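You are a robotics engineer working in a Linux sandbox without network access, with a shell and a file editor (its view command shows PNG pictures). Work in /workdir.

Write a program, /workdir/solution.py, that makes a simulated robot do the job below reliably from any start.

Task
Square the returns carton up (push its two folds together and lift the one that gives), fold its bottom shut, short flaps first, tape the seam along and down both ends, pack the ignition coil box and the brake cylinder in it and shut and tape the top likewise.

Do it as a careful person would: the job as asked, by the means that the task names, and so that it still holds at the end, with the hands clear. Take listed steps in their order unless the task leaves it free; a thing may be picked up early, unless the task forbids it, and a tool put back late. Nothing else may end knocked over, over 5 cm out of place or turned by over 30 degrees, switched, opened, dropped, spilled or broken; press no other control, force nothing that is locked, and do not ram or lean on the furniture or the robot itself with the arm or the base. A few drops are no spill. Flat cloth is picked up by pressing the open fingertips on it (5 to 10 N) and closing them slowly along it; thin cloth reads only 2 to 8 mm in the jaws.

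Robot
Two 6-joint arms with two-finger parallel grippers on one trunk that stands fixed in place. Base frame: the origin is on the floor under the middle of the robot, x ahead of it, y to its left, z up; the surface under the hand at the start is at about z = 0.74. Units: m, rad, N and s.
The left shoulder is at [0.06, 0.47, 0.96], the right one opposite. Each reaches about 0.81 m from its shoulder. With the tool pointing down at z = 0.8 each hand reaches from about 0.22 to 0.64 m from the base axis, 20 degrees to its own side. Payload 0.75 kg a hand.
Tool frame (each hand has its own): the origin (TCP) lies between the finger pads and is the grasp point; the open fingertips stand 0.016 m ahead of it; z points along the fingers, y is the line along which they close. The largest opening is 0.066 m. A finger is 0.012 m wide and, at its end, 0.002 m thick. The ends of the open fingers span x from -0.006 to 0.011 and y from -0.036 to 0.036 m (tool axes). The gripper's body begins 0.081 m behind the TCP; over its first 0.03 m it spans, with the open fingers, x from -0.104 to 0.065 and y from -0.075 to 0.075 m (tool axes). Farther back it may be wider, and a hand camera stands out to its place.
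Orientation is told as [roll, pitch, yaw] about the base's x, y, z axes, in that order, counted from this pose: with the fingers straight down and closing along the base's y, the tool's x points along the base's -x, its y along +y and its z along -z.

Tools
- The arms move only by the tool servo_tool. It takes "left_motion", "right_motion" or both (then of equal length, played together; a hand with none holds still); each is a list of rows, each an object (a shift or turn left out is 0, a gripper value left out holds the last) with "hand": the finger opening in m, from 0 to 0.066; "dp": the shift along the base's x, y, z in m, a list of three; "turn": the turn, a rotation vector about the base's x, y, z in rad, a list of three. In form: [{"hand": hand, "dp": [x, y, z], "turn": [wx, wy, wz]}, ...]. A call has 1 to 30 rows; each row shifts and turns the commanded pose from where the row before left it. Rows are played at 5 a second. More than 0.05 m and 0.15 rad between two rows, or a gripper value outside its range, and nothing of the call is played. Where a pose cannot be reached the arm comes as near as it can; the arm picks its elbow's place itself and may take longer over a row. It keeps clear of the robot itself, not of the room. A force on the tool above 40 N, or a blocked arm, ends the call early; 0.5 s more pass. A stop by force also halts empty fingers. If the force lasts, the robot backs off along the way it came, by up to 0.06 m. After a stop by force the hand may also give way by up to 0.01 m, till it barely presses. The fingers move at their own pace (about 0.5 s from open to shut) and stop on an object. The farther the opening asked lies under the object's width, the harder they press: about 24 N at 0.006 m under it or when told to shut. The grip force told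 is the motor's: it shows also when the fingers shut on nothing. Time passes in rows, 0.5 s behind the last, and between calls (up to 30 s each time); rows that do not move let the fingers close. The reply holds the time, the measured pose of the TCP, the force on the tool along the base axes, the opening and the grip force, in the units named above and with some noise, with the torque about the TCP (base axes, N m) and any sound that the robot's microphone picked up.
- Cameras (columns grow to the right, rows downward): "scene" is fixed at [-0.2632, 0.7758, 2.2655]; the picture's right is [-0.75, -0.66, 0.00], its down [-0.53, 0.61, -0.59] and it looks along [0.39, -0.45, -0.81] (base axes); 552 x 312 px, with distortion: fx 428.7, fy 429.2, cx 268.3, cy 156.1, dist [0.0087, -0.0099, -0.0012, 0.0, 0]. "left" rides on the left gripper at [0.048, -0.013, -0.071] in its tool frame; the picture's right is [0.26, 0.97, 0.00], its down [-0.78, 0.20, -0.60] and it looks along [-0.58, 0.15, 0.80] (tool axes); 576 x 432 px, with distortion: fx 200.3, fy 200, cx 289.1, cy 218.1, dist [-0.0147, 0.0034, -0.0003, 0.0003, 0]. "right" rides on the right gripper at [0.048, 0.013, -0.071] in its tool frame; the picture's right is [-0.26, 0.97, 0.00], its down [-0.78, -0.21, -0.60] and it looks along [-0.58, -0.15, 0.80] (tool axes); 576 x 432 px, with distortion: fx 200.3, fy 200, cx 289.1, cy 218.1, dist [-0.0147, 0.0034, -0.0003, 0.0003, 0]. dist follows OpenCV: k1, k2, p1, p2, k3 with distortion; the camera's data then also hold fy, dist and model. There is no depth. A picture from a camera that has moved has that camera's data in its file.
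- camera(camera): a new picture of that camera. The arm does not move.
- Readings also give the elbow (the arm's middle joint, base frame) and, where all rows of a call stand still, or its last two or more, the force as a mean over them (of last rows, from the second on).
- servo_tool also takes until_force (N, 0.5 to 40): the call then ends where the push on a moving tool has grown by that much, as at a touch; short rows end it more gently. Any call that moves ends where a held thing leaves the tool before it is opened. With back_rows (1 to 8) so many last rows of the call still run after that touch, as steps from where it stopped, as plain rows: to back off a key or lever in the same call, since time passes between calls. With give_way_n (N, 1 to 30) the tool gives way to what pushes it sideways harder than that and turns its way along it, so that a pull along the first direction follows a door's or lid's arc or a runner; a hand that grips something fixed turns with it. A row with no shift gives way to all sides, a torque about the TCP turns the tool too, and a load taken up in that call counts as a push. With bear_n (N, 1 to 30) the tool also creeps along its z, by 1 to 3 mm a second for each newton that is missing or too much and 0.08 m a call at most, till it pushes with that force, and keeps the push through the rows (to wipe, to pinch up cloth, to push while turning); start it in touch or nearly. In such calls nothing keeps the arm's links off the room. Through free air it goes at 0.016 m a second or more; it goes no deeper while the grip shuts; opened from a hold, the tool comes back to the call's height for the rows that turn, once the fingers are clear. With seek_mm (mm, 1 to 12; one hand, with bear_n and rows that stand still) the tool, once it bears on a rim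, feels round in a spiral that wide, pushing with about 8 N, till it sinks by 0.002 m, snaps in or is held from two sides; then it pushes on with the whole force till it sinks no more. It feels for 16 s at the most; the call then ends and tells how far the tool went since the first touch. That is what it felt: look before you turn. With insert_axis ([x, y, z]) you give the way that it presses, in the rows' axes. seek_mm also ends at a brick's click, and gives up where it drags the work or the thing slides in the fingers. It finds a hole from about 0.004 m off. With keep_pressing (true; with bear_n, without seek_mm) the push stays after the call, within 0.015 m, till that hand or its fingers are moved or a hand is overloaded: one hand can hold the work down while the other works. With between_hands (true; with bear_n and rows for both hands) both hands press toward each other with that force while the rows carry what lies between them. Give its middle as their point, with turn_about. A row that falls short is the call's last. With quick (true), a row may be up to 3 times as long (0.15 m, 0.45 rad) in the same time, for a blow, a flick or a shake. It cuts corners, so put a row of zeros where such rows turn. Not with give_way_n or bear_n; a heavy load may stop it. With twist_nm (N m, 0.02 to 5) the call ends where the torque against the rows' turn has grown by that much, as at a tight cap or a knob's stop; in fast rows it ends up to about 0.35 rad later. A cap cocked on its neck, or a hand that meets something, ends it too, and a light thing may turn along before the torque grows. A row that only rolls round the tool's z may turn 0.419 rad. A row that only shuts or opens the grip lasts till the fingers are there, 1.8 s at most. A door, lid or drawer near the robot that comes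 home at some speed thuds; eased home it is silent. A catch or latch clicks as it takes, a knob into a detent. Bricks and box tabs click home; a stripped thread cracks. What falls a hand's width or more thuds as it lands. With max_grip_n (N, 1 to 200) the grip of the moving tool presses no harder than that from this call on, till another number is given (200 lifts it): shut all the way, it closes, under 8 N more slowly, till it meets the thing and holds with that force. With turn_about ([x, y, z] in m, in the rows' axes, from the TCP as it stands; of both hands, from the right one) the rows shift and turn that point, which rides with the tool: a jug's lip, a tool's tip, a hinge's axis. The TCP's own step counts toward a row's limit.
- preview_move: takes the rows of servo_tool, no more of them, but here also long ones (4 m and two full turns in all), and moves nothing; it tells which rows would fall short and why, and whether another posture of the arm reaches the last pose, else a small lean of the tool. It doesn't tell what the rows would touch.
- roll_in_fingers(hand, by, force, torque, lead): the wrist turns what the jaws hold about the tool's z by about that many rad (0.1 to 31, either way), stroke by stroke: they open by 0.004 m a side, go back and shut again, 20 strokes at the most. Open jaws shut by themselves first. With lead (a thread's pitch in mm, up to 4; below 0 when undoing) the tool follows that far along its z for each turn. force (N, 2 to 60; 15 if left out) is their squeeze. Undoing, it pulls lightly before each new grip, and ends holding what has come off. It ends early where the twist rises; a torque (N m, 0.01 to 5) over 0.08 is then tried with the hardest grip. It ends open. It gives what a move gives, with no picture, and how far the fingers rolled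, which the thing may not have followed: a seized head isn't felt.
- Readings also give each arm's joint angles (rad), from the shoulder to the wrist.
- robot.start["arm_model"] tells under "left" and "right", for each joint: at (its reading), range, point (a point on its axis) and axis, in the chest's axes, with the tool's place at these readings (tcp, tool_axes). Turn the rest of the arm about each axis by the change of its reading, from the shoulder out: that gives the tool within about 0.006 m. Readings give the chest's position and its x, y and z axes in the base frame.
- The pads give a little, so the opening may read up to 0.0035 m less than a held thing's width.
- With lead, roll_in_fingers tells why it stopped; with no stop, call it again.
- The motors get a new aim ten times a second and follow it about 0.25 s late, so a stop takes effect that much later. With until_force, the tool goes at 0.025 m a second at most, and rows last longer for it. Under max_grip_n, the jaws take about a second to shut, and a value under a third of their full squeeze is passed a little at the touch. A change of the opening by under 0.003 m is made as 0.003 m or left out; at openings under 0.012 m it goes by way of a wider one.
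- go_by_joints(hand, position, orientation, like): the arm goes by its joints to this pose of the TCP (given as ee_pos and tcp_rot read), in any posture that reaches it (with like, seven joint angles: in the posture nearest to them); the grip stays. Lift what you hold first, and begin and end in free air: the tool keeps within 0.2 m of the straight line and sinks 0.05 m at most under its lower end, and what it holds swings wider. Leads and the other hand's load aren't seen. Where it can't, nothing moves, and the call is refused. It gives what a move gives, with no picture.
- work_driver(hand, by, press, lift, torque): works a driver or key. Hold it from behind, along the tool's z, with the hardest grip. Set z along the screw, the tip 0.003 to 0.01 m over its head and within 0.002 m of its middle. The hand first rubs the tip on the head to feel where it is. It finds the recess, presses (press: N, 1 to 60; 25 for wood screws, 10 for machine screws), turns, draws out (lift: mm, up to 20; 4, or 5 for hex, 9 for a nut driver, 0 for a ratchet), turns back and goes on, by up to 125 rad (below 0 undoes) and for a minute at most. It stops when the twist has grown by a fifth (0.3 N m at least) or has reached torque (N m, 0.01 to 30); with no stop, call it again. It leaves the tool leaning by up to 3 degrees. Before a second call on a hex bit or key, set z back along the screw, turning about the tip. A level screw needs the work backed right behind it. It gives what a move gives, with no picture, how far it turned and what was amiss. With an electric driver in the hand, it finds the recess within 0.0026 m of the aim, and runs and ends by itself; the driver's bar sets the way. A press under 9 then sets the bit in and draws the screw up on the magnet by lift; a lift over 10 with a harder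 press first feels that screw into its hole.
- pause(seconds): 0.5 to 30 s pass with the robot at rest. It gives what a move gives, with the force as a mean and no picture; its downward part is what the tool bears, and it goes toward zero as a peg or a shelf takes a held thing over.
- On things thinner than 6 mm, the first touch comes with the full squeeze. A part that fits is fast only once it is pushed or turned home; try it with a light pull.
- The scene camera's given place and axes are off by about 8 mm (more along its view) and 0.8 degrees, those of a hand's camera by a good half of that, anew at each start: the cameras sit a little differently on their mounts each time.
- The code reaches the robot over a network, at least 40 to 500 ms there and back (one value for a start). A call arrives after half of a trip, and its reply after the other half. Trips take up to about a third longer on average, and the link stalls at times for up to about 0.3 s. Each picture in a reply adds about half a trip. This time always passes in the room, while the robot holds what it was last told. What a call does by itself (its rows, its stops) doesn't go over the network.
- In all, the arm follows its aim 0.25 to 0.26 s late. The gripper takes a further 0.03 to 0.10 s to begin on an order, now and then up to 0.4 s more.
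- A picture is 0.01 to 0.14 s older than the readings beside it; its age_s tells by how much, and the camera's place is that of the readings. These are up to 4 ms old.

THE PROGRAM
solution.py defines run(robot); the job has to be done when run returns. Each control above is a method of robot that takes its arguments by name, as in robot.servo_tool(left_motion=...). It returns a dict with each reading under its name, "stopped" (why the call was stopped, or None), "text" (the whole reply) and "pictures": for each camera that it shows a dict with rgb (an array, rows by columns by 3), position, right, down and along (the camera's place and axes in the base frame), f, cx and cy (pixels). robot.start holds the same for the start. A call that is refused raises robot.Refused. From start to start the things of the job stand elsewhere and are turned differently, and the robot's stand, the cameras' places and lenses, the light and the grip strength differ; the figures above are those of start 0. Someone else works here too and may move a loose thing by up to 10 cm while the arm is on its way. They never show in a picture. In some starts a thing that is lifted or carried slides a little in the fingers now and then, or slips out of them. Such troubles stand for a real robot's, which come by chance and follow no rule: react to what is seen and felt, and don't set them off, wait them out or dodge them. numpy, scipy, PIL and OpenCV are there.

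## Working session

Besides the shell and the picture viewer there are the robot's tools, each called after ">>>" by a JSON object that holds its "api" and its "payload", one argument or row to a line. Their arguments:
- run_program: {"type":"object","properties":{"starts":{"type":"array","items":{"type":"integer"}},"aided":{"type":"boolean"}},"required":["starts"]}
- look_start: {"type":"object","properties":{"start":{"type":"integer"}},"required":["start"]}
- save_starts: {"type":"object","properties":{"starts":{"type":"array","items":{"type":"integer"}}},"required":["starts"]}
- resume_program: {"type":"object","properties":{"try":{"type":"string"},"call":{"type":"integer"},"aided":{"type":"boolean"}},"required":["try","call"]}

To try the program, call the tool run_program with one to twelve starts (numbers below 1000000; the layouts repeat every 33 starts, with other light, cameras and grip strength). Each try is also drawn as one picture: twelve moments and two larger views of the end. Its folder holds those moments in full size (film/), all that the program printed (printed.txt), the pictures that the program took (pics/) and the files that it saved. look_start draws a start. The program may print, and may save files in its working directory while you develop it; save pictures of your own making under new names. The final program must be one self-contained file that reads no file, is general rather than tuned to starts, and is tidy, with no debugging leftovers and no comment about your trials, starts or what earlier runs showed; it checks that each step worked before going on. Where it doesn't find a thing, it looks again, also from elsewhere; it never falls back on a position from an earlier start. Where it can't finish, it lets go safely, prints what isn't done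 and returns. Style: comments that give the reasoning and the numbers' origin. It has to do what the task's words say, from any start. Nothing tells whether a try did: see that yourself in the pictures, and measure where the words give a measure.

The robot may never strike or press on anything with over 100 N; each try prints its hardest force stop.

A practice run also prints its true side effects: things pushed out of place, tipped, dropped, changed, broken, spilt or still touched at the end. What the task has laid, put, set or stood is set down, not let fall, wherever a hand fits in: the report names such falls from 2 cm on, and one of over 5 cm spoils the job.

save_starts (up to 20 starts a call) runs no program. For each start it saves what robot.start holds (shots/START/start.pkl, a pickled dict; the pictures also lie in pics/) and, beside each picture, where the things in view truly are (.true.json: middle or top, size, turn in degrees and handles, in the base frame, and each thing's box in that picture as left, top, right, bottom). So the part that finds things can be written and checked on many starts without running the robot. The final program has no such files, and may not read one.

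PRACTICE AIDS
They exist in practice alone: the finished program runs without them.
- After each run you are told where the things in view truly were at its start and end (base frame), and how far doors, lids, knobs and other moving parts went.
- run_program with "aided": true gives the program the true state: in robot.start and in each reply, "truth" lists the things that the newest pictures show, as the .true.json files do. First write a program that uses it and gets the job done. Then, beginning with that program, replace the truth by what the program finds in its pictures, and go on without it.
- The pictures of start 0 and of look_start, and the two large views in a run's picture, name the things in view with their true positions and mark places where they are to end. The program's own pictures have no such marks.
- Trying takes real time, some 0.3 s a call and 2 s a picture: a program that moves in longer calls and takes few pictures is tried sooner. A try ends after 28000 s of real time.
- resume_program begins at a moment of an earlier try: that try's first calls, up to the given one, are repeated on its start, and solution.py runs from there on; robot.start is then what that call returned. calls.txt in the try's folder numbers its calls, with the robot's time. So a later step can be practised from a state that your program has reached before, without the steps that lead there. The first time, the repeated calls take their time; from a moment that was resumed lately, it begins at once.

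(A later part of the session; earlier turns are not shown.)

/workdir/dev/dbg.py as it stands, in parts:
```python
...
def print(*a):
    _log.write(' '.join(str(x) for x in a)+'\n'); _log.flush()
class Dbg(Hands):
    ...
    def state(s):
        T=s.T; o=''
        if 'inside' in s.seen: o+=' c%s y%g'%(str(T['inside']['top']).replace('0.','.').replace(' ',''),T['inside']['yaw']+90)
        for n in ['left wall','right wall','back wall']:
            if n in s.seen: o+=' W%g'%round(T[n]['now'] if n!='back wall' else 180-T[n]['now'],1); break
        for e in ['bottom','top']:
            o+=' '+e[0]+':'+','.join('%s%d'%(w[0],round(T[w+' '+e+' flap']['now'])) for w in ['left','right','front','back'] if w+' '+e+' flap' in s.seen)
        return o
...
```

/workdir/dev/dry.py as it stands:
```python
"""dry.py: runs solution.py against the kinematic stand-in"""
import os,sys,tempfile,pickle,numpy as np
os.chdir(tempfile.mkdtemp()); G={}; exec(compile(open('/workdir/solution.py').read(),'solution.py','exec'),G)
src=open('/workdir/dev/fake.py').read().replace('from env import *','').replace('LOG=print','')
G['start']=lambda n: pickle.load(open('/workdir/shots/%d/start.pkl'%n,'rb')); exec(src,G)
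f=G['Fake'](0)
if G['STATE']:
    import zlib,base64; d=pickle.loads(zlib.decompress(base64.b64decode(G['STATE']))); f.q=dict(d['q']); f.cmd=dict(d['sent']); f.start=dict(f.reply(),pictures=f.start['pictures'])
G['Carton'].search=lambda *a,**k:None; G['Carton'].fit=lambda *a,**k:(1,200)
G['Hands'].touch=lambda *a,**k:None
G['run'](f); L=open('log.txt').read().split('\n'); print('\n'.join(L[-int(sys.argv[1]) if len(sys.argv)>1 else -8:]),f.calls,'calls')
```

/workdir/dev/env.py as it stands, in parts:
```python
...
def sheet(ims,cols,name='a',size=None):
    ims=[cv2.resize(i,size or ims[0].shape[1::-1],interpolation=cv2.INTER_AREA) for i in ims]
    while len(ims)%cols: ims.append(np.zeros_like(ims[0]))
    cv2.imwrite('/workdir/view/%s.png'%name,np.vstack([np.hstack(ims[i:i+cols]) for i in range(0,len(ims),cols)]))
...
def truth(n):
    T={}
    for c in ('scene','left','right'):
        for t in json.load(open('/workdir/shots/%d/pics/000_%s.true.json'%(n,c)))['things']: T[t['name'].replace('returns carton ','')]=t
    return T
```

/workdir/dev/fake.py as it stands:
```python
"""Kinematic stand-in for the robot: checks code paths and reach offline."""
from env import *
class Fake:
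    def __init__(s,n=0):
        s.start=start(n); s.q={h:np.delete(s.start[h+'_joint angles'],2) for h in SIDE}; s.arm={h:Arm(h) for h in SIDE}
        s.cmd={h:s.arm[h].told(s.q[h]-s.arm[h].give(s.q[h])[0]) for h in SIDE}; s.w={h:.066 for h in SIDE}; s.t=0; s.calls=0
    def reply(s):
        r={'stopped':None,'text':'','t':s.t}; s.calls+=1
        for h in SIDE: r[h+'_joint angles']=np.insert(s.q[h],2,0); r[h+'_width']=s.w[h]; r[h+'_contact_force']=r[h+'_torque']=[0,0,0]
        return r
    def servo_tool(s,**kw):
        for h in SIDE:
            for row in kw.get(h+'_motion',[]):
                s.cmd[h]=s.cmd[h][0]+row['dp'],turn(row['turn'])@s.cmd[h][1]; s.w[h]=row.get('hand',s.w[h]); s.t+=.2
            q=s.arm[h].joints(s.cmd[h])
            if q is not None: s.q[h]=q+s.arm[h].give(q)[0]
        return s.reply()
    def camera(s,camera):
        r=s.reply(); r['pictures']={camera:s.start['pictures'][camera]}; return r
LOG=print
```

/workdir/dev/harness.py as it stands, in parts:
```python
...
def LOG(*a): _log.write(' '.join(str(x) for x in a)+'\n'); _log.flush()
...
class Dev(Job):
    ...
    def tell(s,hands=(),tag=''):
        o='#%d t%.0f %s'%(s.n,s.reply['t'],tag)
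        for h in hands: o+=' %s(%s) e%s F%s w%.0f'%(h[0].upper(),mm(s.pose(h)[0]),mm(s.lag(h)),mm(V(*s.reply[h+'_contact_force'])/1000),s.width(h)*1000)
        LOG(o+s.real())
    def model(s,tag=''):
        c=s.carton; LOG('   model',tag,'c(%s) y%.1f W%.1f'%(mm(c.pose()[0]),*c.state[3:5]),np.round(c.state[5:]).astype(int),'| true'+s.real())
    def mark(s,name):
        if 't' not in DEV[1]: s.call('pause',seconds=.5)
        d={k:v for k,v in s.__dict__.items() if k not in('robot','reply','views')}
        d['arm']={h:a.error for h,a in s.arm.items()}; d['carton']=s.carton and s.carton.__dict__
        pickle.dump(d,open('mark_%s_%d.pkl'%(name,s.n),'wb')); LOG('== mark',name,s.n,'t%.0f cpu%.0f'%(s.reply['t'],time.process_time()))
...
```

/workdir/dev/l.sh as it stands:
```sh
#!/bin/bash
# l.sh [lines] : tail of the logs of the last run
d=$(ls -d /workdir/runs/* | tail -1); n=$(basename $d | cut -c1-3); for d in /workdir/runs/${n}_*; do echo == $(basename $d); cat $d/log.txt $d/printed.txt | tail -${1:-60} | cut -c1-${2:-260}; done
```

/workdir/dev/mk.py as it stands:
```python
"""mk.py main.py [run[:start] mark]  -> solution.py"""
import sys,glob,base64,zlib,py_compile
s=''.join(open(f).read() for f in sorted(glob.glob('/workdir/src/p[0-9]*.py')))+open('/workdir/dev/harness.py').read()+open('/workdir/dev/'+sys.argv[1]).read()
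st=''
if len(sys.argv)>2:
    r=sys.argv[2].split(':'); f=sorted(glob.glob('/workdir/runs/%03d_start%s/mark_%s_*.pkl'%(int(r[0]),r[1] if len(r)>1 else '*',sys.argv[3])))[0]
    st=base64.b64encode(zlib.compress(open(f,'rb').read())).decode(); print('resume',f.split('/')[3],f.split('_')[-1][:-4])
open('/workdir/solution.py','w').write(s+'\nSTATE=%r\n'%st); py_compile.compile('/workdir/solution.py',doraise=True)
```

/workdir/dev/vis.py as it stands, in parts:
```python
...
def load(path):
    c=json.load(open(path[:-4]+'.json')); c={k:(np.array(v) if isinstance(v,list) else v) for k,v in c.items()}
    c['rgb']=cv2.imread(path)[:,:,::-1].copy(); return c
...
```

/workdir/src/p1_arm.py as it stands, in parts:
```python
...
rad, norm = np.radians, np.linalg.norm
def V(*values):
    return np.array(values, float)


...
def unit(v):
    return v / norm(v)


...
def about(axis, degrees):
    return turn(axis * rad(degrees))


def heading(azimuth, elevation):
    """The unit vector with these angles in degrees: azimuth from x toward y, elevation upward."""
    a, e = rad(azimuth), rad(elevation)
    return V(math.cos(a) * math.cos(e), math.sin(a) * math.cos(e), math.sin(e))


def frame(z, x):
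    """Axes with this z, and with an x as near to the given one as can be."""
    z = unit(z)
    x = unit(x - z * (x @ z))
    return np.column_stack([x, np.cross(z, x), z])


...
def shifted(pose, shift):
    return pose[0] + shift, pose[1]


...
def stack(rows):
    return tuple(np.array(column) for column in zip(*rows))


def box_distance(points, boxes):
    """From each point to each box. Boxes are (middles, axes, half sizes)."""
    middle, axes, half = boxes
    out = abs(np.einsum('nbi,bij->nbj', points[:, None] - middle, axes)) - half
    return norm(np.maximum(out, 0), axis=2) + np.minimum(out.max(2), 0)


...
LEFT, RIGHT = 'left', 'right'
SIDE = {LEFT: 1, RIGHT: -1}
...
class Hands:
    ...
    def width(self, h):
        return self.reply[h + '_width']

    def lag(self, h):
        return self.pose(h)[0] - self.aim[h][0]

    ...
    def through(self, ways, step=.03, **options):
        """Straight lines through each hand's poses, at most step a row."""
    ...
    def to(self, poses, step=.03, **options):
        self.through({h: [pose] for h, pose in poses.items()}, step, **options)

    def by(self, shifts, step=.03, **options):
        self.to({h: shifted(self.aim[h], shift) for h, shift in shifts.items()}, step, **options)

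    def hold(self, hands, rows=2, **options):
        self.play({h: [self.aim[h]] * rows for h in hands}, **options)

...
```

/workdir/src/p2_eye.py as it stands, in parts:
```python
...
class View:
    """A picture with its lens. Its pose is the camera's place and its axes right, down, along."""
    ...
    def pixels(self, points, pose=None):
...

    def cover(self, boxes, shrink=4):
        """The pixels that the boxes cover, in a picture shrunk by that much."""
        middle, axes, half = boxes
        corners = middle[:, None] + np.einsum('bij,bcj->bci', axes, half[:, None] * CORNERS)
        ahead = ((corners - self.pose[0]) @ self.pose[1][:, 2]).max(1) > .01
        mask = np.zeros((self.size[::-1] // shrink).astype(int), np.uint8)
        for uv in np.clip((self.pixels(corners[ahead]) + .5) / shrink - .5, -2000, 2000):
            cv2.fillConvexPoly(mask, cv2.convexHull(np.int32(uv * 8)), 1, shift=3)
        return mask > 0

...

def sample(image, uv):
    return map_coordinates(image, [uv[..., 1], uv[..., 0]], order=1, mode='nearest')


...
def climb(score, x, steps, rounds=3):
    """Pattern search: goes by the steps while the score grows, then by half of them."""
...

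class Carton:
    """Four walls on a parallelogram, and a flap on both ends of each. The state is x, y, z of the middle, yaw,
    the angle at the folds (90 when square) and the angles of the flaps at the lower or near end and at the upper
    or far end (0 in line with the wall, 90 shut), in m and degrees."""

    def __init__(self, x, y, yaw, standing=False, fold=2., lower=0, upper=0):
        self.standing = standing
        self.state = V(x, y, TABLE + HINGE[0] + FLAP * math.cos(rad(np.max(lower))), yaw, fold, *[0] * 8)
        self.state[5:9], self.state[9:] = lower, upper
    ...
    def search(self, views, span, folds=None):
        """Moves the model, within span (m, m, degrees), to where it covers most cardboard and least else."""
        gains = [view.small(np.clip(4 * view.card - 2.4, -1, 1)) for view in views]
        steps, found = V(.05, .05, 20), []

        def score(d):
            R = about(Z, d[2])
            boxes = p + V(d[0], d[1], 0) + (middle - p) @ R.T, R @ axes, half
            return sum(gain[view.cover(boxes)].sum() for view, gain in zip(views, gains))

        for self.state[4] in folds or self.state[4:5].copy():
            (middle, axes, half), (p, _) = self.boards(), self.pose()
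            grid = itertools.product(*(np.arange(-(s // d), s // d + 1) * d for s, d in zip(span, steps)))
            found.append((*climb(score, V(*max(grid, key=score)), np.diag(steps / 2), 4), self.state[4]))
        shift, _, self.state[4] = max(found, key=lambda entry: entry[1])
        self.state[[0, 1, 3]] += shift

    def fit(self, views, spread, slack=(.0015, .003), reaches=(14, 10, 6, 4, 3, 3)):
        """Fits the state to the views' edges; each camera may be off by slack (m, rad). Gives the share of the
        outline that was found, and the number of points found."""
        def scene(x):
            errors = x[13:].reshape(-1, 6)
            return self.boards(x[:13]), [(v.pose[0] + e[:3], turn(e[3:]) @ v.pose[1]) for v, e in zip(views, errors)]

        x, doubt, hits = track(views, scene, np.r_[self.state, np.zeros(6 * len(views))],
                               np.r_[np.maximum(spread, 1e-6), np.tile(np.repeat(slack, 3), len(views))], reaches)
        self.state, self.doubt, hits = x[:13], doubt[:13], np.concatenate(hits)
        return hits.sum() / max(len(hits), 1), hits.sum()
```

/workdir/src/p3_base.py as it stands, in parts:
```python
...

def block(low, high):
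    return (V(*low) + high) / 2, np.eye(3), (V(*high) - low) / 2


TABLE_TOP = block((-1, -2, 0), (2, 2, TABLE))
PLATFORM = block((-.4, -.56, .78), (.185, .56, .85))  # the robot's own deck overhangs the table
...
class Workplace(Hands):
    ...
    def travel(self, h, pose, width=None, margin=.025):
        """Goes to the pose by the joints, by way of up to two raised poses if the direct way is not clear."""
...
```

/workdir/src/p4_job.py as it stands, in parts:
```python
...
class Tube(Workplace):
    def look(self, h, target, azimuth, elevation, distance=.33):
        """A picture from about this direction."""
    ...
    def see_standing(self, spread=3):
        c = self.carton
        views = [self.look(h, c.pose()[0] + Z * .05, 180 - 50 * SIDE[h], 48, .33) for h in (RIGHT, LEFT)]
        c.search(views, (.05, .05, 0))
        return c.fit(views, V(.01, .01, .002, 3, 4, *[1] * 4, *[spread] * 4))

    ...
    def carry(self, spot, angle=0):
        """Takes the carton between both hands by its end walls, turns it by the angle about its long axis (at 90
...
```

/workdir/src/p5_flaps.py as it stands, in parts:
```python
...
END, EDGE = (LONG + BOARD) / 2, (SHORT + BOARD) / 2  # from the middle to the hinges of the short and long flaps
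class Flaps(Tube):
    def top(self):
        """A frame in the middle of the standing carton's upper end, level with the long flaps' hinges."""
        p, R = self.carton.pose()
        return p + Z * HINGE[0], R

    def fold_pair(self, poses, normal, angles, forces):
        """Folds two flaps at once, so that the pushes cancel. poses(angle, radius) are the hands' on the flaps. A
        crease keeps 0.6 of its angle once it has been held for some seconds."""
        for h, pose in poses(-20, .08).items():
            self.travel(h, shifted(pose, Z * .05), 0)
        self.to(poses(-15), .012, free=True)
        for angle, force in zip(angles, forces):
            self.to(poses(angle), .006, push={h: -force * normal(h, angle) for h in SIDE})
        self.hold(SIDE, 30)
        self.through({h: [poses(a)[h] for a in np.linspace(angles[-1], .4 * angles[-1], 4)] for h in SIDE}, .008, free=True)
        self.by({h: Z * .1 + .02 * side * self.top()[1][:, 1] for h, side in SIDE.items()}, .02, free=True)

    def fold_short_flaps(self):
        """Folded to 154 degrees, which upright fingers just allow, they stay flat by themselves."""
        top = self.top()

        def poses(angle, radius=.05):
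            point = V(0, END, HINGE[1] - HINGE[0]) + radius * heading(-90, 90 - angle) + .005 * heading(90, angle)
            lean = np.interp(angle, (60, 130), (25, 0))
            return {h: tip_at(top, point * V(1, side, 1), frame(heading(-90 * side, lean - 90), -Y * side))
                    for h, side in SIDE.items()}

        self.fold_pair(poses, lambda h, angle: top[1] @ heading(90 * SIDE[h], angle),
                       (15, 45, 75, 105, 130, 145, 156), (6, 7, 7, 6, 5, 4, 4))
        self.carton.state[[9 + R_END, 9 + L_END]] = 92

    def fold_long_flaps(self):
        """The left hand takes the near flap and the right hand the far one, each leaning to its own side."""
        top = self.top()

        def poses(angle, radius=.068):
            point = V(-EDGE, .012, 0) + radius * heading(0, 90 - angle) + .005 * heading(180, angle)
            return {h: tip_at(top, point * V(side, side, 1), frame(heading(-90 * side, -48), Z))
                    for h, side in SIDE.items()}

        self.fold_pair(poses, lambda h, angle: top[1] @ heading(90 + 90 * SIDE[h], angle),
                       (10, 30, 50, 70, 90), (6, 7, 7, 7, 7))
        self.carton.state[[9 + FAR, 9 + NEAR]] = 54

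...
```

View /workdir/view/a.png

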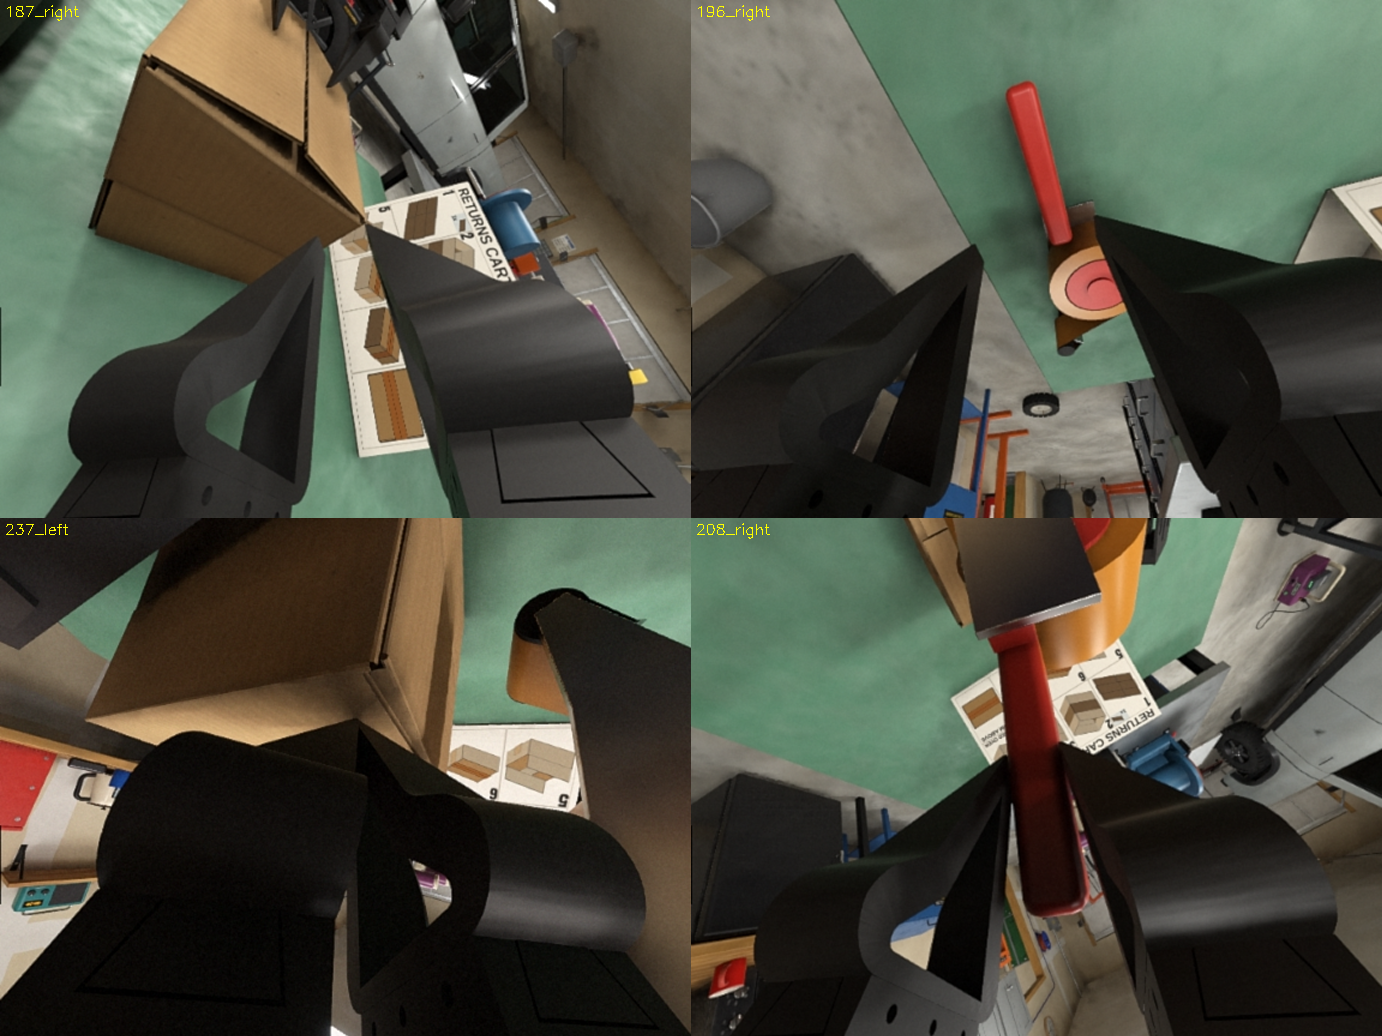

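```bash
cd /workdir; python3 - <<'E'
s=open('src/p5_flaps.py').read()
a=s.index("    def fold_pair"); b=s.index("    def fold_short_flaps")
s=s[:a]+'''    def fold_pair(self, poses, normal, angles):
        """Folds two flaps at once, so that the pushes cancel. poses(angle, radius) are the hands' on the flaps. A
        hand that stays behind would slide to the hinge and lose its lever, so it then pushes harder. A crease
        keeps 0.6 of its angle once it has been held for some seconds."""
        for h, pose in poses(-20, .08).items():
            self.travel(h, shifted(pose, Z * .05), 0)
        self.to(poses(-15), .012, free=True)
        force = dict.fromkeys(SIDE, 6.)
        for angle in angles:
            self.to(poses(angle), .006, push={h: -force[h] * normal(h, angle) for h in SIDE})
            force = {h: np.clip(force[h] + 400 * self.lag(h) @ normal(h, angle), 3, 15) for h in SIDE}
        self.hold(SIDE, 30)
        self.through({h: [poses(a)[h] for a in np.linspace(angles[-1], .4 * angles[-1], 4)] for h in SIDE}, .008, free=True)
        self.by({h: Z * .1 + .02 * side * self.top()[1][:, 1] for h, side in SIDE.items()}, .02, free=True)

'''+s[b:]
s=s.replace("(15, 45, 75, 105, 130, 145, 156), (6, 7, 7, 6, 5, 4, 4))","(15, 45, 75, 105, 130, 145, 156))")
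s=s.replace("(10, 30, 50, 70, 90), (6, 7, 7, 7, 7))","(10, 18, 26, 34, 42, 52, 64, 77, 90))")
s=s.replace("V(-EDGE, .012, 0) + radius","V(-EDGE, -.01, 0) + radius")
open('src/p5_flaps.py','w').write(s)
s=open('dev/harness.py').read()
s=s.replace("    def model(s","""    def dump(s,v):
        d={k:x for k,x in v.__dict__.items() if k not in('red','yellow','light','card')}; d['T']={k:s.T[k] for k in s.seen}; d['tool']={h:s.pose(h) for h in SIDE}; d['width']={h:s.width(h) for h in SIDE}
        pickle.dump(d,open('view%03d.pkl'%s.n,'wb')); return v
    def model(s""")
open('dev/harness.py','w').write(s)
E
cd dev; cat > m4.py <<'E'
def main(s):
    s.loud=True
    s.fold_long_flaps(); s.loud=False
    LOG(s.see_standing(10)); s.model(); s.mark('long')
    for az,el,d in ((180,80,.25),(140,55,.25),(90,60,.22),(200,45,.3),(45,65,.22)):
        s.dump(s.look(RIGHT,V(.55,-.64,.77),az,el,d))
    for tg in (V(.46,.37,.77),V(.41,.245,.77)):
      for az,el,d in ((180,80,.2),(130,50,.2),(250,50,.2)):
        s.dump(s.look(LEFT,tg,az,el,d))
    LOG(s.T['red tape gun'])
E
python3 mk.py m4.py 75:0 short; python3 dry.py 3
```

```text
resume 075_start0 167

#182 t43  L(277,-182,1000) e-4,1,4 F0,0,0 w0 R(385,-178,1000) e3,-1,4 F0,0,0 w0 b: t:
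 16 calls
```

```bash
cd /workdir/dev; python3 dry.py 14 | cut -c1-200; cat fake.py
```

```text
#181 t39  L(312,-178,916) e-1,2,-28 F0,0,0 w0 R(348,-181,940) e-3,-2,-3 F0,0,0 w0 b: t:
#182 t43  L(277,-182,1000) e-4,1,4 F0,0,0 w0 R(385,-178,1000) e3,-1,4 F0,0,0 w0 b: t:
 "solution.py", line 282, in through
    self.play({h: path[1:] for h, path in paths.items()}, **options)
  File "solution.py", line 981, in play
    super().play(paths,*a,**k)
  File "solution.py", line 266, in play
    plans = {h: self.commands(h, path + path[-1:] * (count - len(path)), push[h]) for h, path in paths.items()}
  File "solution.py", line 226, in commands
    raise Trouble(f'the {h} hand cannot reach {np.round(pose[0], 2)}')
Trouble: the left hand cannot reach [ 0.28 -0.17  1.06]

#182 t43  L(277,-182,1000) e-4,1,4 F0,0,0 w0 R(385,-178,1000) e3,-1,4 F0,0,0 w0 b: t:
 16 calls
"""Kinematic stand-in for the robot: checks code paths and reach offline."""
from env import *
class Fake:
    def __init__(s,n=0):
        s.start=start(n); s.q={h:np.delete(s.start[h+'_joint angles'],2) for h in SIDE}; s.arm={h:Arm(h) for h in SIDE}
        s.cmd={h:s.arm[h].told(s.q[h]-s.arm[h].give(s.q[h])[0]) for h in SIDE}; s.w={h:.066 for h in SIDE}; s.t=0; s.calls=0
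    def reply(s):
        r={'stopped':None,'text':'','t':s.t}; s.calls+=1
        for h in SIDE: r[h+'_joint angles']=np.insert(s.q[h],2,0); r[h+'_width']=s.w[h]; r[h+'_contact_force']=r[h+'_torque']=[0,0,0]
        return r
    def servo_tool(s,**kw):
        for h in SIDE:
            for row in kw.get(h+'_motion',[]):
                s.cmd[h]=s.cmd[h][0]+row['dp'],turn(row['turn'])@s.cmd[h][1]; s.w[h]=row.get('hand',s.w[h]); s.t+=.2
            q=s.arm[h].joints(s.cmd[h])
            if q is not None: s.q[h]=q+s.arm[h].give(q)[0]
        return s.reply()
    def camera(s,camera):
        r=s.reply(); r['pictures']={camera:s.start['pictures'][camera]}; return r
LOG=print
```

```bash
cd /workdir/dev; cat > m4.py <<'E'
def main(s):
    s.fold_short_flaps(); s.tell()
    LOG(s.see_standing(6)); s.model(); s.loud=True
    s.fold_long_flaps(); s.loud=False
    LOG(s.see_standing(10)); s.model()
    s.carry((.33,-.18,10)); s.tell()
    LOG(s.see_standing(6)); s.model(); s.mark('long')
    for az,el,d in ((180,80,.25),(140,55,.25),(90,60,.22),(200,45,.3),(100,75,.18)):
        s.dump(s.look(RIGHT,V(.55,-.64,.77),az,el,d))
    for tg in (V(.46,.37,.77),V(.41,.245,.77)):
      for az,el,d in ((180,80,.2),(130,50,.2),(250,50,.2)):
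        s.dump(s.look(LEFT,tg,az,el,d))
    LOG(s.T.get('red tape gun'))
E
python3 mk.py m4.py 74:0 up; python3 dry.py 8 | cut -c1-200
```

```text
resume 074_start0 135
(1, 200)
   model  c(325,-51,875) y-0.3 W89.6 [ 0  0  1  0 54 92 54 92] | true b: t:
#183 t124  b: t:
(1, 200)
   model  c(330,-180,876) y10.0 W89.6 [ 0  0  1  0 54 92 54 92] | true b: t:
== mark long 188 t135 cpu2
{'name': 'red tape gun', 'centre': [0.565, -0.625, 0.769], 'size': [0.307, 0.125, 0.058], 'yaw': 0.0, 'tilt': 0, 'foot_top_z': [0.74, 0.798], 'handles': [[0.472, -0.642, 0.769]]}
 76 calls
```

>>> {"api": "resume_program", "payload": {
  "try": "074_start0",
  "call": 135,
  "aided": true
}}

```text
start 0: the program ran to its end; ended at 439 s after 76 calls; force stops 0; side effects: none; picture: runs/077_start0/film.png
truly, at the start (base frame, m): returns carton middle [0.352, -0.065, 0.742], turned -90.0 degrees; ignition coil box middle [0.461, 0.373, 0.767], turned -166.0 degrees; returns carton inside top [0.307, -0.065, 0.828], turned -90.0 degrees; brake cylinder middle [0.409, 0.245, 0.763], turned 80.0 degrees; returns carton left wall middle [0.352, -0.03, 0.749], turned to 2.0 degrees (shut 90.0, open 0.0); returns carton left bottom flap middle [0.262, -0.03, 0.749], turned to 0.0 degrees (shut 90.0, open 0.0); returns carton front bottom flap middle [0.258, -0.065, 0.742], turned to 0.0 degrees (shut 90.0, open 0.0); returns carton left top flap middle [0.442, -0.03, 0.749], turned to 0.0 degrees (shut 90.0, open 0.0); returns carton front top flap middle [0.446, -0.065, 0.742], turned to 0.0 degrees (shut 90.0, open 0.0); returns carton back wall middle [0.352, -0.235, 0.752], turned to 178.0 degrees (shut 90.0, open 0.0); returns carton back bottom flap middle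 [0.258, -0.235, 0.752], turned to 0.0 degrees (shut 90.0, open 0.0); returns carton back top flap middle [0.446, -0.235, 0.752], turned to 0.0 degrees (shut 90.0, open 0.0); carton leaflet middle [0.682, -0.15, 0.873], turned -90.0 degrees
truly, at the end (base frame, m): returns carton middle [0.242, -0.196, 0.876], turned -80.0 degrees; ignition coil box middle [0.461, 0.373, 0.767], turned -166.0 degrees; brake cylinder middle [0.409, 0.245, 0.763], turned 80.0 degrees; red tape gun middle [0.565, -0.625, 0.769], turned 0.0 degrees; returns carton left wall middle [0.307, -0.061, 0.876], turned to 90.0 degrees (shut 90.0, open 0.0); returns carton left top flap middle [0.307, -0.061, 0.787], turned to 0.0 degrees (shut 90.0, open 0.0); returns carton left bottom flap middle [0.315, -0.103, 0.921], turned to 93.6 degrees (shut 90.0, open 0.0); returns carton back top flap middle [0.412, -0.167, 0.783], turned to 1.2 degrees (shut 90.0, open 0.0); returns carton back bottom flap middle [0.379, -0.172, 0.953], turned to 52.6 degrees (shut 90.0, open 0.0); returns carton front bottom flap middle [0.276, -0.19, 0.953], turned to 52.7 degrees (shut 90.0, open 0.0); returns carton front top flap middle [0.242, -0.196, 0.783], turned to 0.5 degrees (shut 90.0, open 0.0); returns carton right top flap middle [0.348, -0.301, 0.787], turned to -0.0 degrees (shut 90.0, open 0.0); returns carton right bottom flap middle [0.341, -0.259, 0.921], turned to 92.9 degrees (shut 90.0, open 0.0); carton leaflet middle [0.682, -0.15, 0.873], turned -90.0 degrees
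truly, parts that move: returns carton left wall turns from 90 (shut) to 0 (open) degrees: 2 at the start, 2 to 92.1 on the way, 90 at the end; returns carton left bottom flap turns from 90 (shut) to 0 (open) degrees: 0 at the start, 0 to 155.8 on the way, 93.6 at the end; returns carton front bottom flap turns from 90 (shut) to 0 (open) degrees: 0 at the start, 0 to 90.4 on the way, 52.7 at the end; returns carton left top flap turns from 90 (shut) to 0 (open) degrees: 0 at the start, 0 to 0 on the way, 0 at the end; returns carton front top flap turns from 90 (shut) to 0 (open) degrees: 0 at the start, -0.9 to 2.4 on the way, 0.5 at the end; returns carton back wall turns from 90 (shut) to 0 (open) degrees: 178 at the start, 87.9 to 178 on the way, 90 at the end; returns carton back bottom flap turns from 90 (shut) to 0 (open) degrees: 0 at the start, 0 to 90.4 on the way, 52.6 at the end; returns carton back top flap turns from 90 (shut) to 0 (open) degrees: 0 at the start, -1.1 to 2.2 on the way, 1.2 at the end
```

```bash
cd /workdir/dev; ./l.sh 60 230
```

```text
== 077_start0
#148 t301  c(320,-52,876) y-0.2 W89.9 b:l94,r93,f0,b0 t:l0,r0,f2,b0
(np.float64(0.87), np.int64(174))
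   model  c(325,-53,874) y0.4 W89.7 [ 0  0  2 -1  0 92 -1 92] | true c(320,-52,876) y-0.2 W89.9 b:l94,r93,f0,b0 t:l0,r0,f2,b0
#153 t318  L(206,-52,1060) e0,1,0 F0,2,2 w0 c(320,-52,876) y-0.2 W89.9 b:l94,r93,f0,b0 t:l0,r0,f2,b0
#154 t323  R(443,-55,1059) e0,-2,-1 F-8,-6,-3 w0 c(320,-52,876) y-0.2 W89.9 b:l94,r93,f0,b0 t:l0,r0,f2,b0
#155 t324  L(214,-55,1004) e-1,-2,3 F1,-1,6 w0 R(435,-53,1005) e1,0,4 F4,3,2 w0 c(322,-52,876) y-0.2 W89.9 b:l94,r93,f1,b0 t:l0,r0,f1,b0
#156 t326  L(243,-52,1001) e-2,1,-3 F-9,10,-2 w0 R(411,-60,998) e6,-7,-6 F14,4,0 w0 c(325,-54,876) y-7.5 W92.1 b:l94,r93,f15,b13 t:l0,r0,f1,b0
#157 t327  L(252,-53,999) e-1,0,-4 F-9,10,-1 w0 R(400,-60,996) e5,-7,-6 F12,3,0 w0 c(324,-55,876) y-8.8 W92.1 b:l94,r93,f21,b20 t:l0,r0,f1,b0
#158 t328  L(259,-53,994) e-4,0,-5 F-9,10,0 w0 R(390,-60,992) e3,-7,-7 F14,4,2 w0 c(324,-55,876) y-9.7 W92.1 b:l94,r93,f27,b26 t:l0,r0,f1,b0
#159 t329  L(261,-56,993) e-10,-3,-3 F-9,9,3 w0 R(385,-60,991) e7,-7,-4 F14,5,3 w0 c(322,-56,876) y-9.0 W92.1 b:l94,r93,f31,b29 t:l0,r0,f1,b0
#160 t330  L(269,-57,986) e-10,-5,-4 F-10,6,3 w0 R(374,-59,985) e4,-5,-5 F13,5,3 w0 c(320,-56,876) y-9.0 W91.9 b:l94,r93,f43,b41 t:l0,r0,f2,b0
#161 t331  L(287,-53,974) e-1,-1,-8 F-5,2,6 w0 R(364,-57,976) e3,-4,-6 F11,4,5 w0 c(320,-56,876) y-9.0 W91.7 b:l94,r93,f62,b54 t:l0,r0,f2,b0
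#162 t332  L(291,-54,963) e-5,-1,-8 F-6,4,5 w0 R(356,-57,966) e3,-3,-5 F10,5,4 w0 c(318,-55,876) y-8.7 W91.7 b:l94,r93,f74,b66 t:l0,r0,f2,b-1
#163 t334  L(294,-54,950) e-8,-2,-7 F-2,-2,7 w0 R(351,-57,951) e4,-3,-6 F5,2,8 w0 c(318,-56,876) y-8.8 W91.6 b:l94,r93,f86,b82 t:l0,r0,f2,b-1
#164 t335  L(300,-55,945) e-6,-3,4 F-4,6,12 w0 R(352,-57,942) e8,-4,0 F5,-1,11 w0 c(324,-56,876) y-8.7 W91.6 b:l94,r93,f90,b90 t:l0,r0,f-1,b2
#165 t341  L(300,-56,945) e-6,-3,4 F-3,6,13 w0 R(353,-57,942) e9,-4,0 F4,-2,11 w0 c(324,-56,876) y-8.7 W91.6 b:l94,r93,f90,b90 t:l0,r0,f-1,b2
#166 t344  L(275,-53,991) e1,0,-3 F4,-8,-1 w0 R(375,-53,992) e-1,0,-2 F-5,-6,-1 w0 c(322,-55,876) y-8.7 W91.6 b:l94,r93,f53,b53 t:l0,r0,f0,b1
#167 t346  L(274,-33,1094) e1,0,0 F-1,0,-5 w0 R(375,-72,1093) e-1,2,-1 F0,1,-4 w0 c(322,-55,876) y-8.7 W91.6 b:l94,r93,f53,b53 t:l0,r0,f0,b1
(np.float64(0.8802816901408451), np.int64(125))
   model  c(325,-56,873) y-8.4 W88.7 [ 0  0  1  0 52 90 53 91] | true c(322,-55,876) y-8.7 W91.6 b:l94,r93,f53,b53 t:l0,r0,f0,b1
#183 t381  c(328,-181,876) y9.7 W90 b:l94,r93,f53,b53 t:l0,r0,f0,b1
(np.float64(0.8758169934640523), np.int64(134))
   model  c(330,-181,875) y9.7 W87.8 [ 0  0  2  0 52 90 54 91] | true c(328,-181,876) y9.7 W90 b:l94,r93,f53,b53 t:l0,r0,f0,b1
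== mark long 189 t396 cpu3
{'name': 'red tape gun', 'centre': [0.565, -0.625, 0.769], 'size': [0.307, 0.125, 0.058], 'yaw': 0.0, 'tilt': 0, 'foot_top_z': [0.74, 0.798], 'handles': [[0.472, -0.642, 0.769]]}
```

```bash
cd /workdir/dev; cat >> env.py <<'E'
def loadview(f):
    d=pickle.load(open(f,'rb')); p,R=d['pose']
    v=View(dict(rgb=d['rgb'],position=p,right=R[:,0],down=R[:,1],along=R[:,2],f=d['focus'][0],fy=d['focus'][1],cx=d['centre'][0],cy=d['centre'][1],dist=d['distortion'])); v.__dict__.update(d); return v
def views(run,st=0): return [loadview(f) for f in sorted(glob.glob('/workdir/runs/%03d_start%d/view*.pkl'%(run,st)))]
def ortho(v,c,z,span=(.36,.2),res=.0005,yaw=0):
    R=about(Z,yaw); xs=np.arange(-span[0]/2,span[0]/2,res); ys=np.arange(span[1]/2,-span[1]/2,-res)
    P=np.stack(np.meshgrid(xs,ys),-1); P=np.concatenate([P,0*P[...,:1]],-1)@R.T+V(c[0],c[1],z); uv=np.float32(v.pixels(P))
    return cv2.remap(v.rgb[:,:,::-1].copy(),uv[...,0],uv[...,1],cv2.INTER_CUBIC)
E
cat > a.py <<'E'
from env import *
vs=views(77); print(len(vs))
ims=[]
for v in vs[:5]:
    uv=v.pixels(V(.565,-.625,.769)); x,y=int(np.clip(uv[0],160,416)),int(np.clip(uv[1],130,300))
    ims.append(cv2.resize(v.rgb[y-130:y+130,x-160:x+160,::-1],None,fx=1.6,fy=1.6,interpolation=cv2.INTER_CUBIC))
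sheet(ims,3)
E
python3 a.py
```

```text
11
```

View /workdir/view/a.png

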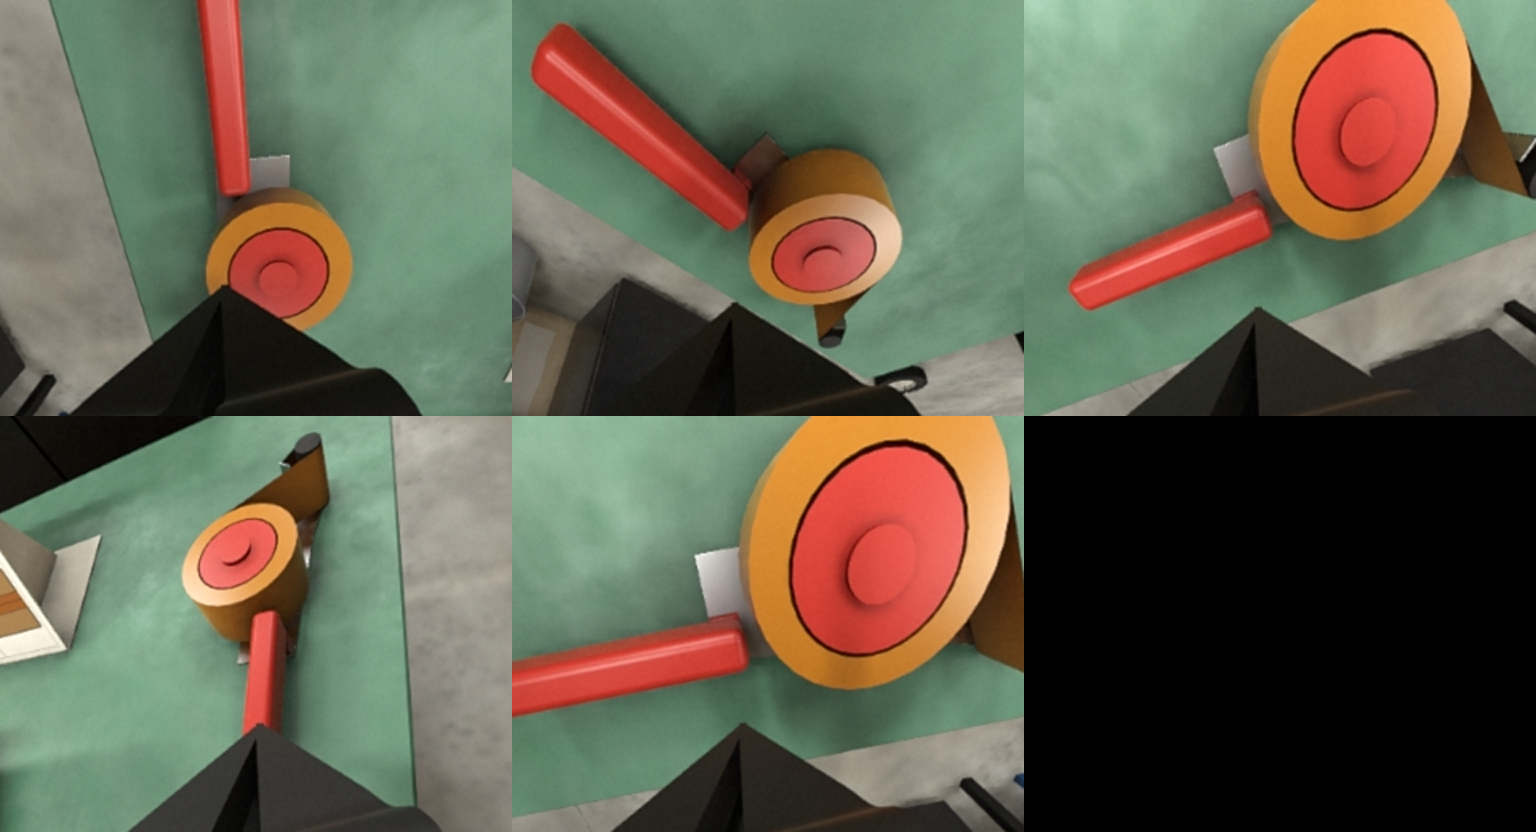

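```bash
cd /workdir/dev; cat > a.py <<'E'
from env import *
vs=views(77)
ims=[]
for i,v in enumerate(vs[5:]):
    uv=v.pixels(V(.461,.373,.767) if i<3 else V(.409,.245,.763)); x,y=int(np.clip(uv[0],100,476)),int(np.clip(uv[1],80,350))
    ims.append(cv2.resize(v.rgb[y-80:y+80,x-100:x+100,::-1],None,fx=2.2,fy=2.2,interpolation=cv2.INTER_CUBIC))
sheet(ims,3)
for n in range(33):
    T=truth(n); print(n,[(k[:4],T[k]['size']) for k in T if k.startswith(('ign','brake','carton le'))]) if n%8==0 else 0
E
python3 a.py
```

```text
0 [('igni', [0.11, 0.05, 0.055]), ('brak', [0.092, 0.038, 0.046]), ('cart', [0.42, 0.193, 0.265])]
8 [('igni', [0.11, 0.05, 0.055]), ('brak', [0.092, 0.038, 0.046]), ('cart', [0.42, 0.193, 0.265])]
16 [('igni', [0.11, 0.05, 0.055]), ('brak', [0.092, 0.038, 0.046]), ('cart', [0.42, 0.193, 0.265])]
24 [('igni', [0.11, 0.05, 0.055]), ('brak', [0.092, 0.038, 0.046]), ('cart', [0.42, 0.193, 0.265])]
32 [('igni', [0.11, 0.05, 0.055]), ('brak', [0.092, 0.038, 0.046]), ('cart', [0.42, 0.193, 0.265])]
```

View /workdir/view/a.png

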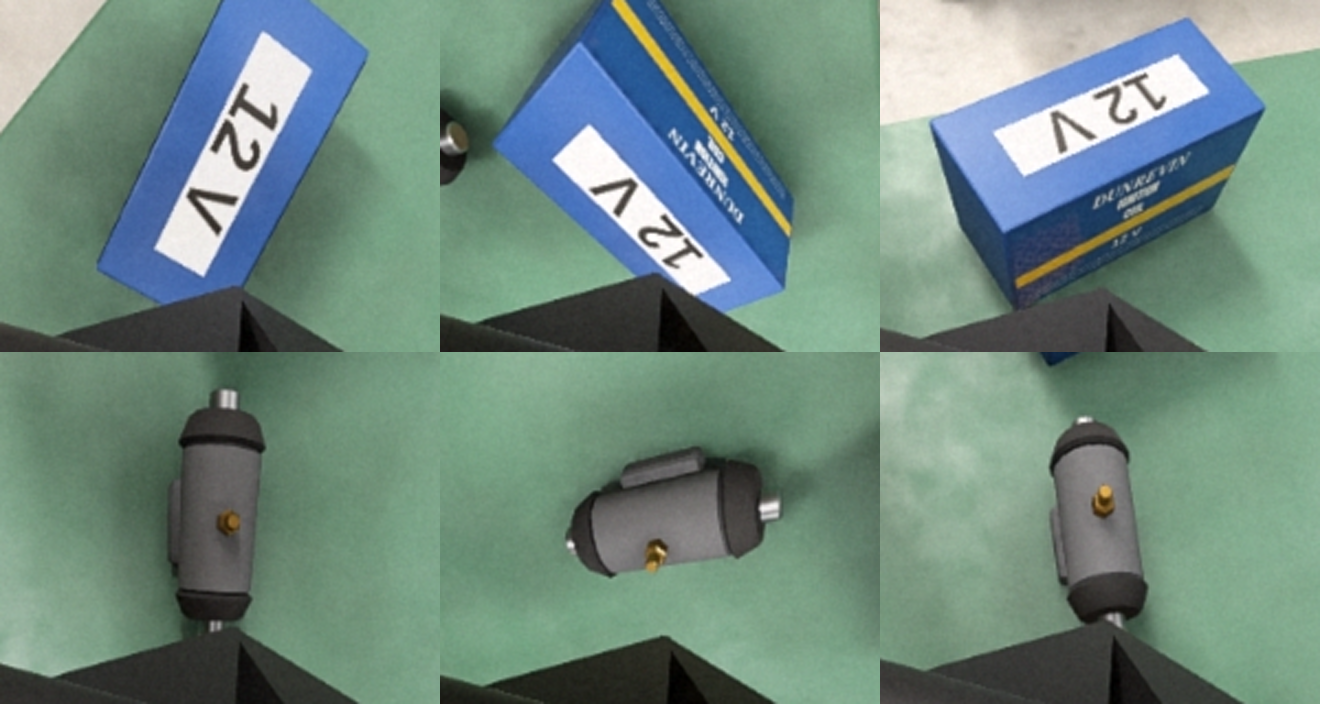

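```bash
cd /workdir; python3 - <<'E'
s=open('src/p2_eye.py').read()
a=s.index("    def cover(self"); b=s.index("def sample(")
s=s[:a]+'''    def paint(self, solids, shrink):
        """A picture, shrunk by that much, of convex solids (points, number), with the nearer ones on top."""
        picture, (eye, R) = np.zeros((self.size[::-1] // shrink).astype(int), np.uint8), self.pose
        for points, number in sorted(solids, key=lambda solid: -norm(solid[0].mean(0) - eye)):
            if ((points - eye) @ R[:, 2]).max() > .01:
                uv = np.clip((self.pixels(points) + .5) / shrink - .5, -2000, 2000)
                cv2.fillConvexPoly(picture, cv2.convexHull(np.int32(uv * 8)), number, shift=3)
        return picture

    def gains(self, colour, shrink):
        """From 1 where the picture has this colour to -1 where not; 0 where something stands in the way."""
        image = cv2.resize(np.clip(colour(self), -1, 1), np.int32(self.size // shrink), interpolation=cv2.INTER_AREA)
        return image * (self.paint([(corners(box), 1) for box in self.hidden], shrink) == 0)


def corners(box):
    return box[0] + (V(*itertools.product((-1, 1), repeat=3)) * box[2]) @ box[1].T


class Match:
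    """Scores solids (points, colour) by the pixels of their colours that they cover in the views."""

    def __init__(self, views, colours, shrink):
        self.views, self.shrink, self.numbers = views, shrink, {c: i + 1 for i, c in enumerate(colours)}
        self.gains = [[view.gains(colour, shrink) for colour in colours] for view in views]

    def covered(self, solids):
        solids = [(points, self.numbers.get(colour, 0)) for points, colour in solids]
        return np.concatenate([gain[picture == i + 1] for view, gains in zip(self.views, self.gains)
                               for picture in [view.paint(solids, self.shrink)] for i, gain in enumerate(gains)])

    def best(self, solids, x, steps, span=0, rounds=4):
        """The x, within span on a grid of these steps and then finer, for which solids(x) score most."""
        def score(x):
            return self.covered(solids(x)).sum()
        grid = itertools.product(*(np.arange(-n, n + 1) for n in np.floor(span / steps + 1e-6)))
        return climb(score, max((x + steps * k for k in grid), key=score), np.diag(steps / 2), rounds)


'''+s[b:]
a=s.index("        gains = [view.small"); b=s.index("    def fit(self")
s=s[:a]+'''        match, found = Match(views, [cardboard], 4), []

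        def solids(d):
            return [(p + V(d[0], d[1], 0) + (points - p) @ about(Z, d[2]).T, cardboard) for points in boards]

        for self.state[4] in folds or self.state[4:5].copy():
            boards, p = [corners(box) for box in zip(*self.boards())], self.pose()[0]
            found.append((*match.best(solids, np.zeros(3), V(.05, .05, 20), V(*span)), self.state[4]))
        shift, _, self.state[4] = max(found, key=lambda entry: entry[1])
        self.state[[0, 1, 3]] += shift

'''+s[b:]
s=s.replace('''class Carton:''','''def cardboard(view):
    return 4 * view.card - 2.4


class Carton:''')
open('src/p2_eye.py','w').write(s)
E
cat > src/p2b_things.py <<'E'


# ---------------------------------------------------------------------------------------------- the other things

def red(view):
    return np.minimum((view.red - .35) / .15, (.55 - view.yellow) / .15)


def orange(view):
    return np.minimum(view.red / .2, (view.yellow - .35) / .15)


def blue(view):
    return (-.15 - view.yellow) / .15


def rounded(low, high, radius):
    """Points round a box with rounded edges."""
    ball = [unit(V(*d)) for d in itertools.product((-1, 0, 1), repeat=3) if any(d)]
    return (corners(block(V(*low) + radius, V(*high) - radius))[:, None] + radius * np.array(ball)).reshape(-1, 3)


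def cylinder(start, end, radius):
    R = frame(V(*end) - start, V(.1, .2, .3))
    return np.array([V(*p) + radius * R @ heading(a, 0) for p in (start, end) for a in range(0, 360, 15)])
E
python3 - <<'E'
s=open('/workdir/src/p3_base.py').read()
blk='''def block(low, high):
    return (V(*low) + high) / 2, np.eye(3), (V(*high) - low) / 2


'''
s=s.replace(blk,'');open('/workdir/src/p3_base.py','w').write(s)
s=open('/workdir/src/p1_arm.py').read()
s=s.replace("def box_distance(",blk+"def box_distance(");open('/workdir/src/p1_arm.py','w').write(s)
E
cd dev; cat > a.py <<'E'
from env import *
vs=views(77)
for v in vs[:5]:
    print([ (round(float(sample(v.red,uv)[0]),2),round(float(sample(v.yellow,uv)[0]),2)) for uv in [v.pixels(V(.472,-.642,.769)[None]+V(*p)) for p in ((0.03,0,.015),(.125-.045,.027,.025),(.125-.025,.027,.025),(.0,.06,-.029))]])
def solids(x):
    p,R=V(*x[:2],.769),about(Z,x[2]); d=x[3:]
    parts=[(rounded((d[0],-d[1],-d[2]),(.065,d[1],d[2]),d[3]),red),(cylinder((d[4],d[5],-.024),(d[4],d[5],d[6]),d[7]),orange),(cylinder((d[4],d[5],d[6]),(d[4],d[5],d[6]+.001),d[8]),red)]
    return [(p+a@R.T,c) for a,c in parts]
m=Match(vs[:5],[red,orange],1); t=time.time()
x,sc=m.best(solids,V(.472,-.642,0,-.06,.011,.016,.005,.125,.027,.024,.0525,.036),V(.004,.004,2,*[.003]*9)); print(x,sc,m.covered(solids(x)).mean(),time.time()-t)
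ims=[]
for v in vs[:5]:
    lab=v.paint([(a,1+(c==orange)) for a,c in solids(x)],1); im=v.rgb[:,:,::-1].copy(); im[cv2.Canny(lab*100,50,50)>0]=(255,255,0)
    ims.append(im)
ims.append(cv2.resize(ortho(vs[3],(.572,-.642),.743),(576,320))); ims[-1]=np.vstack([ims[-1],np.zeros((112,576,3),np.uint8)])
sheet(ims,3)
E
python3 a.py
```

```text
[(0.98, 0.12), (0.39, 0.42), (0.84, 0.91), (-0.24, 0.18)]
[(1.25, 0.22), (0.71, 1.01), (0.64, 0.76), (-0.28, 0.19)]
[(1.13, 0.16), (0.24, 0.18), (1.15, 0.65), (-0.24, 0.18)]
[(0.89, 0.1), (0.51, 0.98), (0.31, 0.41), (-0.27, 0.19)]
[(1.09, 0.14), (0.2, 0.16), (1.23, 0.64), (-0.22, 0.17)]
[ 0.484  -0.6402  0.75   -0.0666  0.0108  0.0179  0.0056  0.1244  0.0262  0.0278  0.054   0.036 ] 67376.61 0.83456093 1.050088882446289
```

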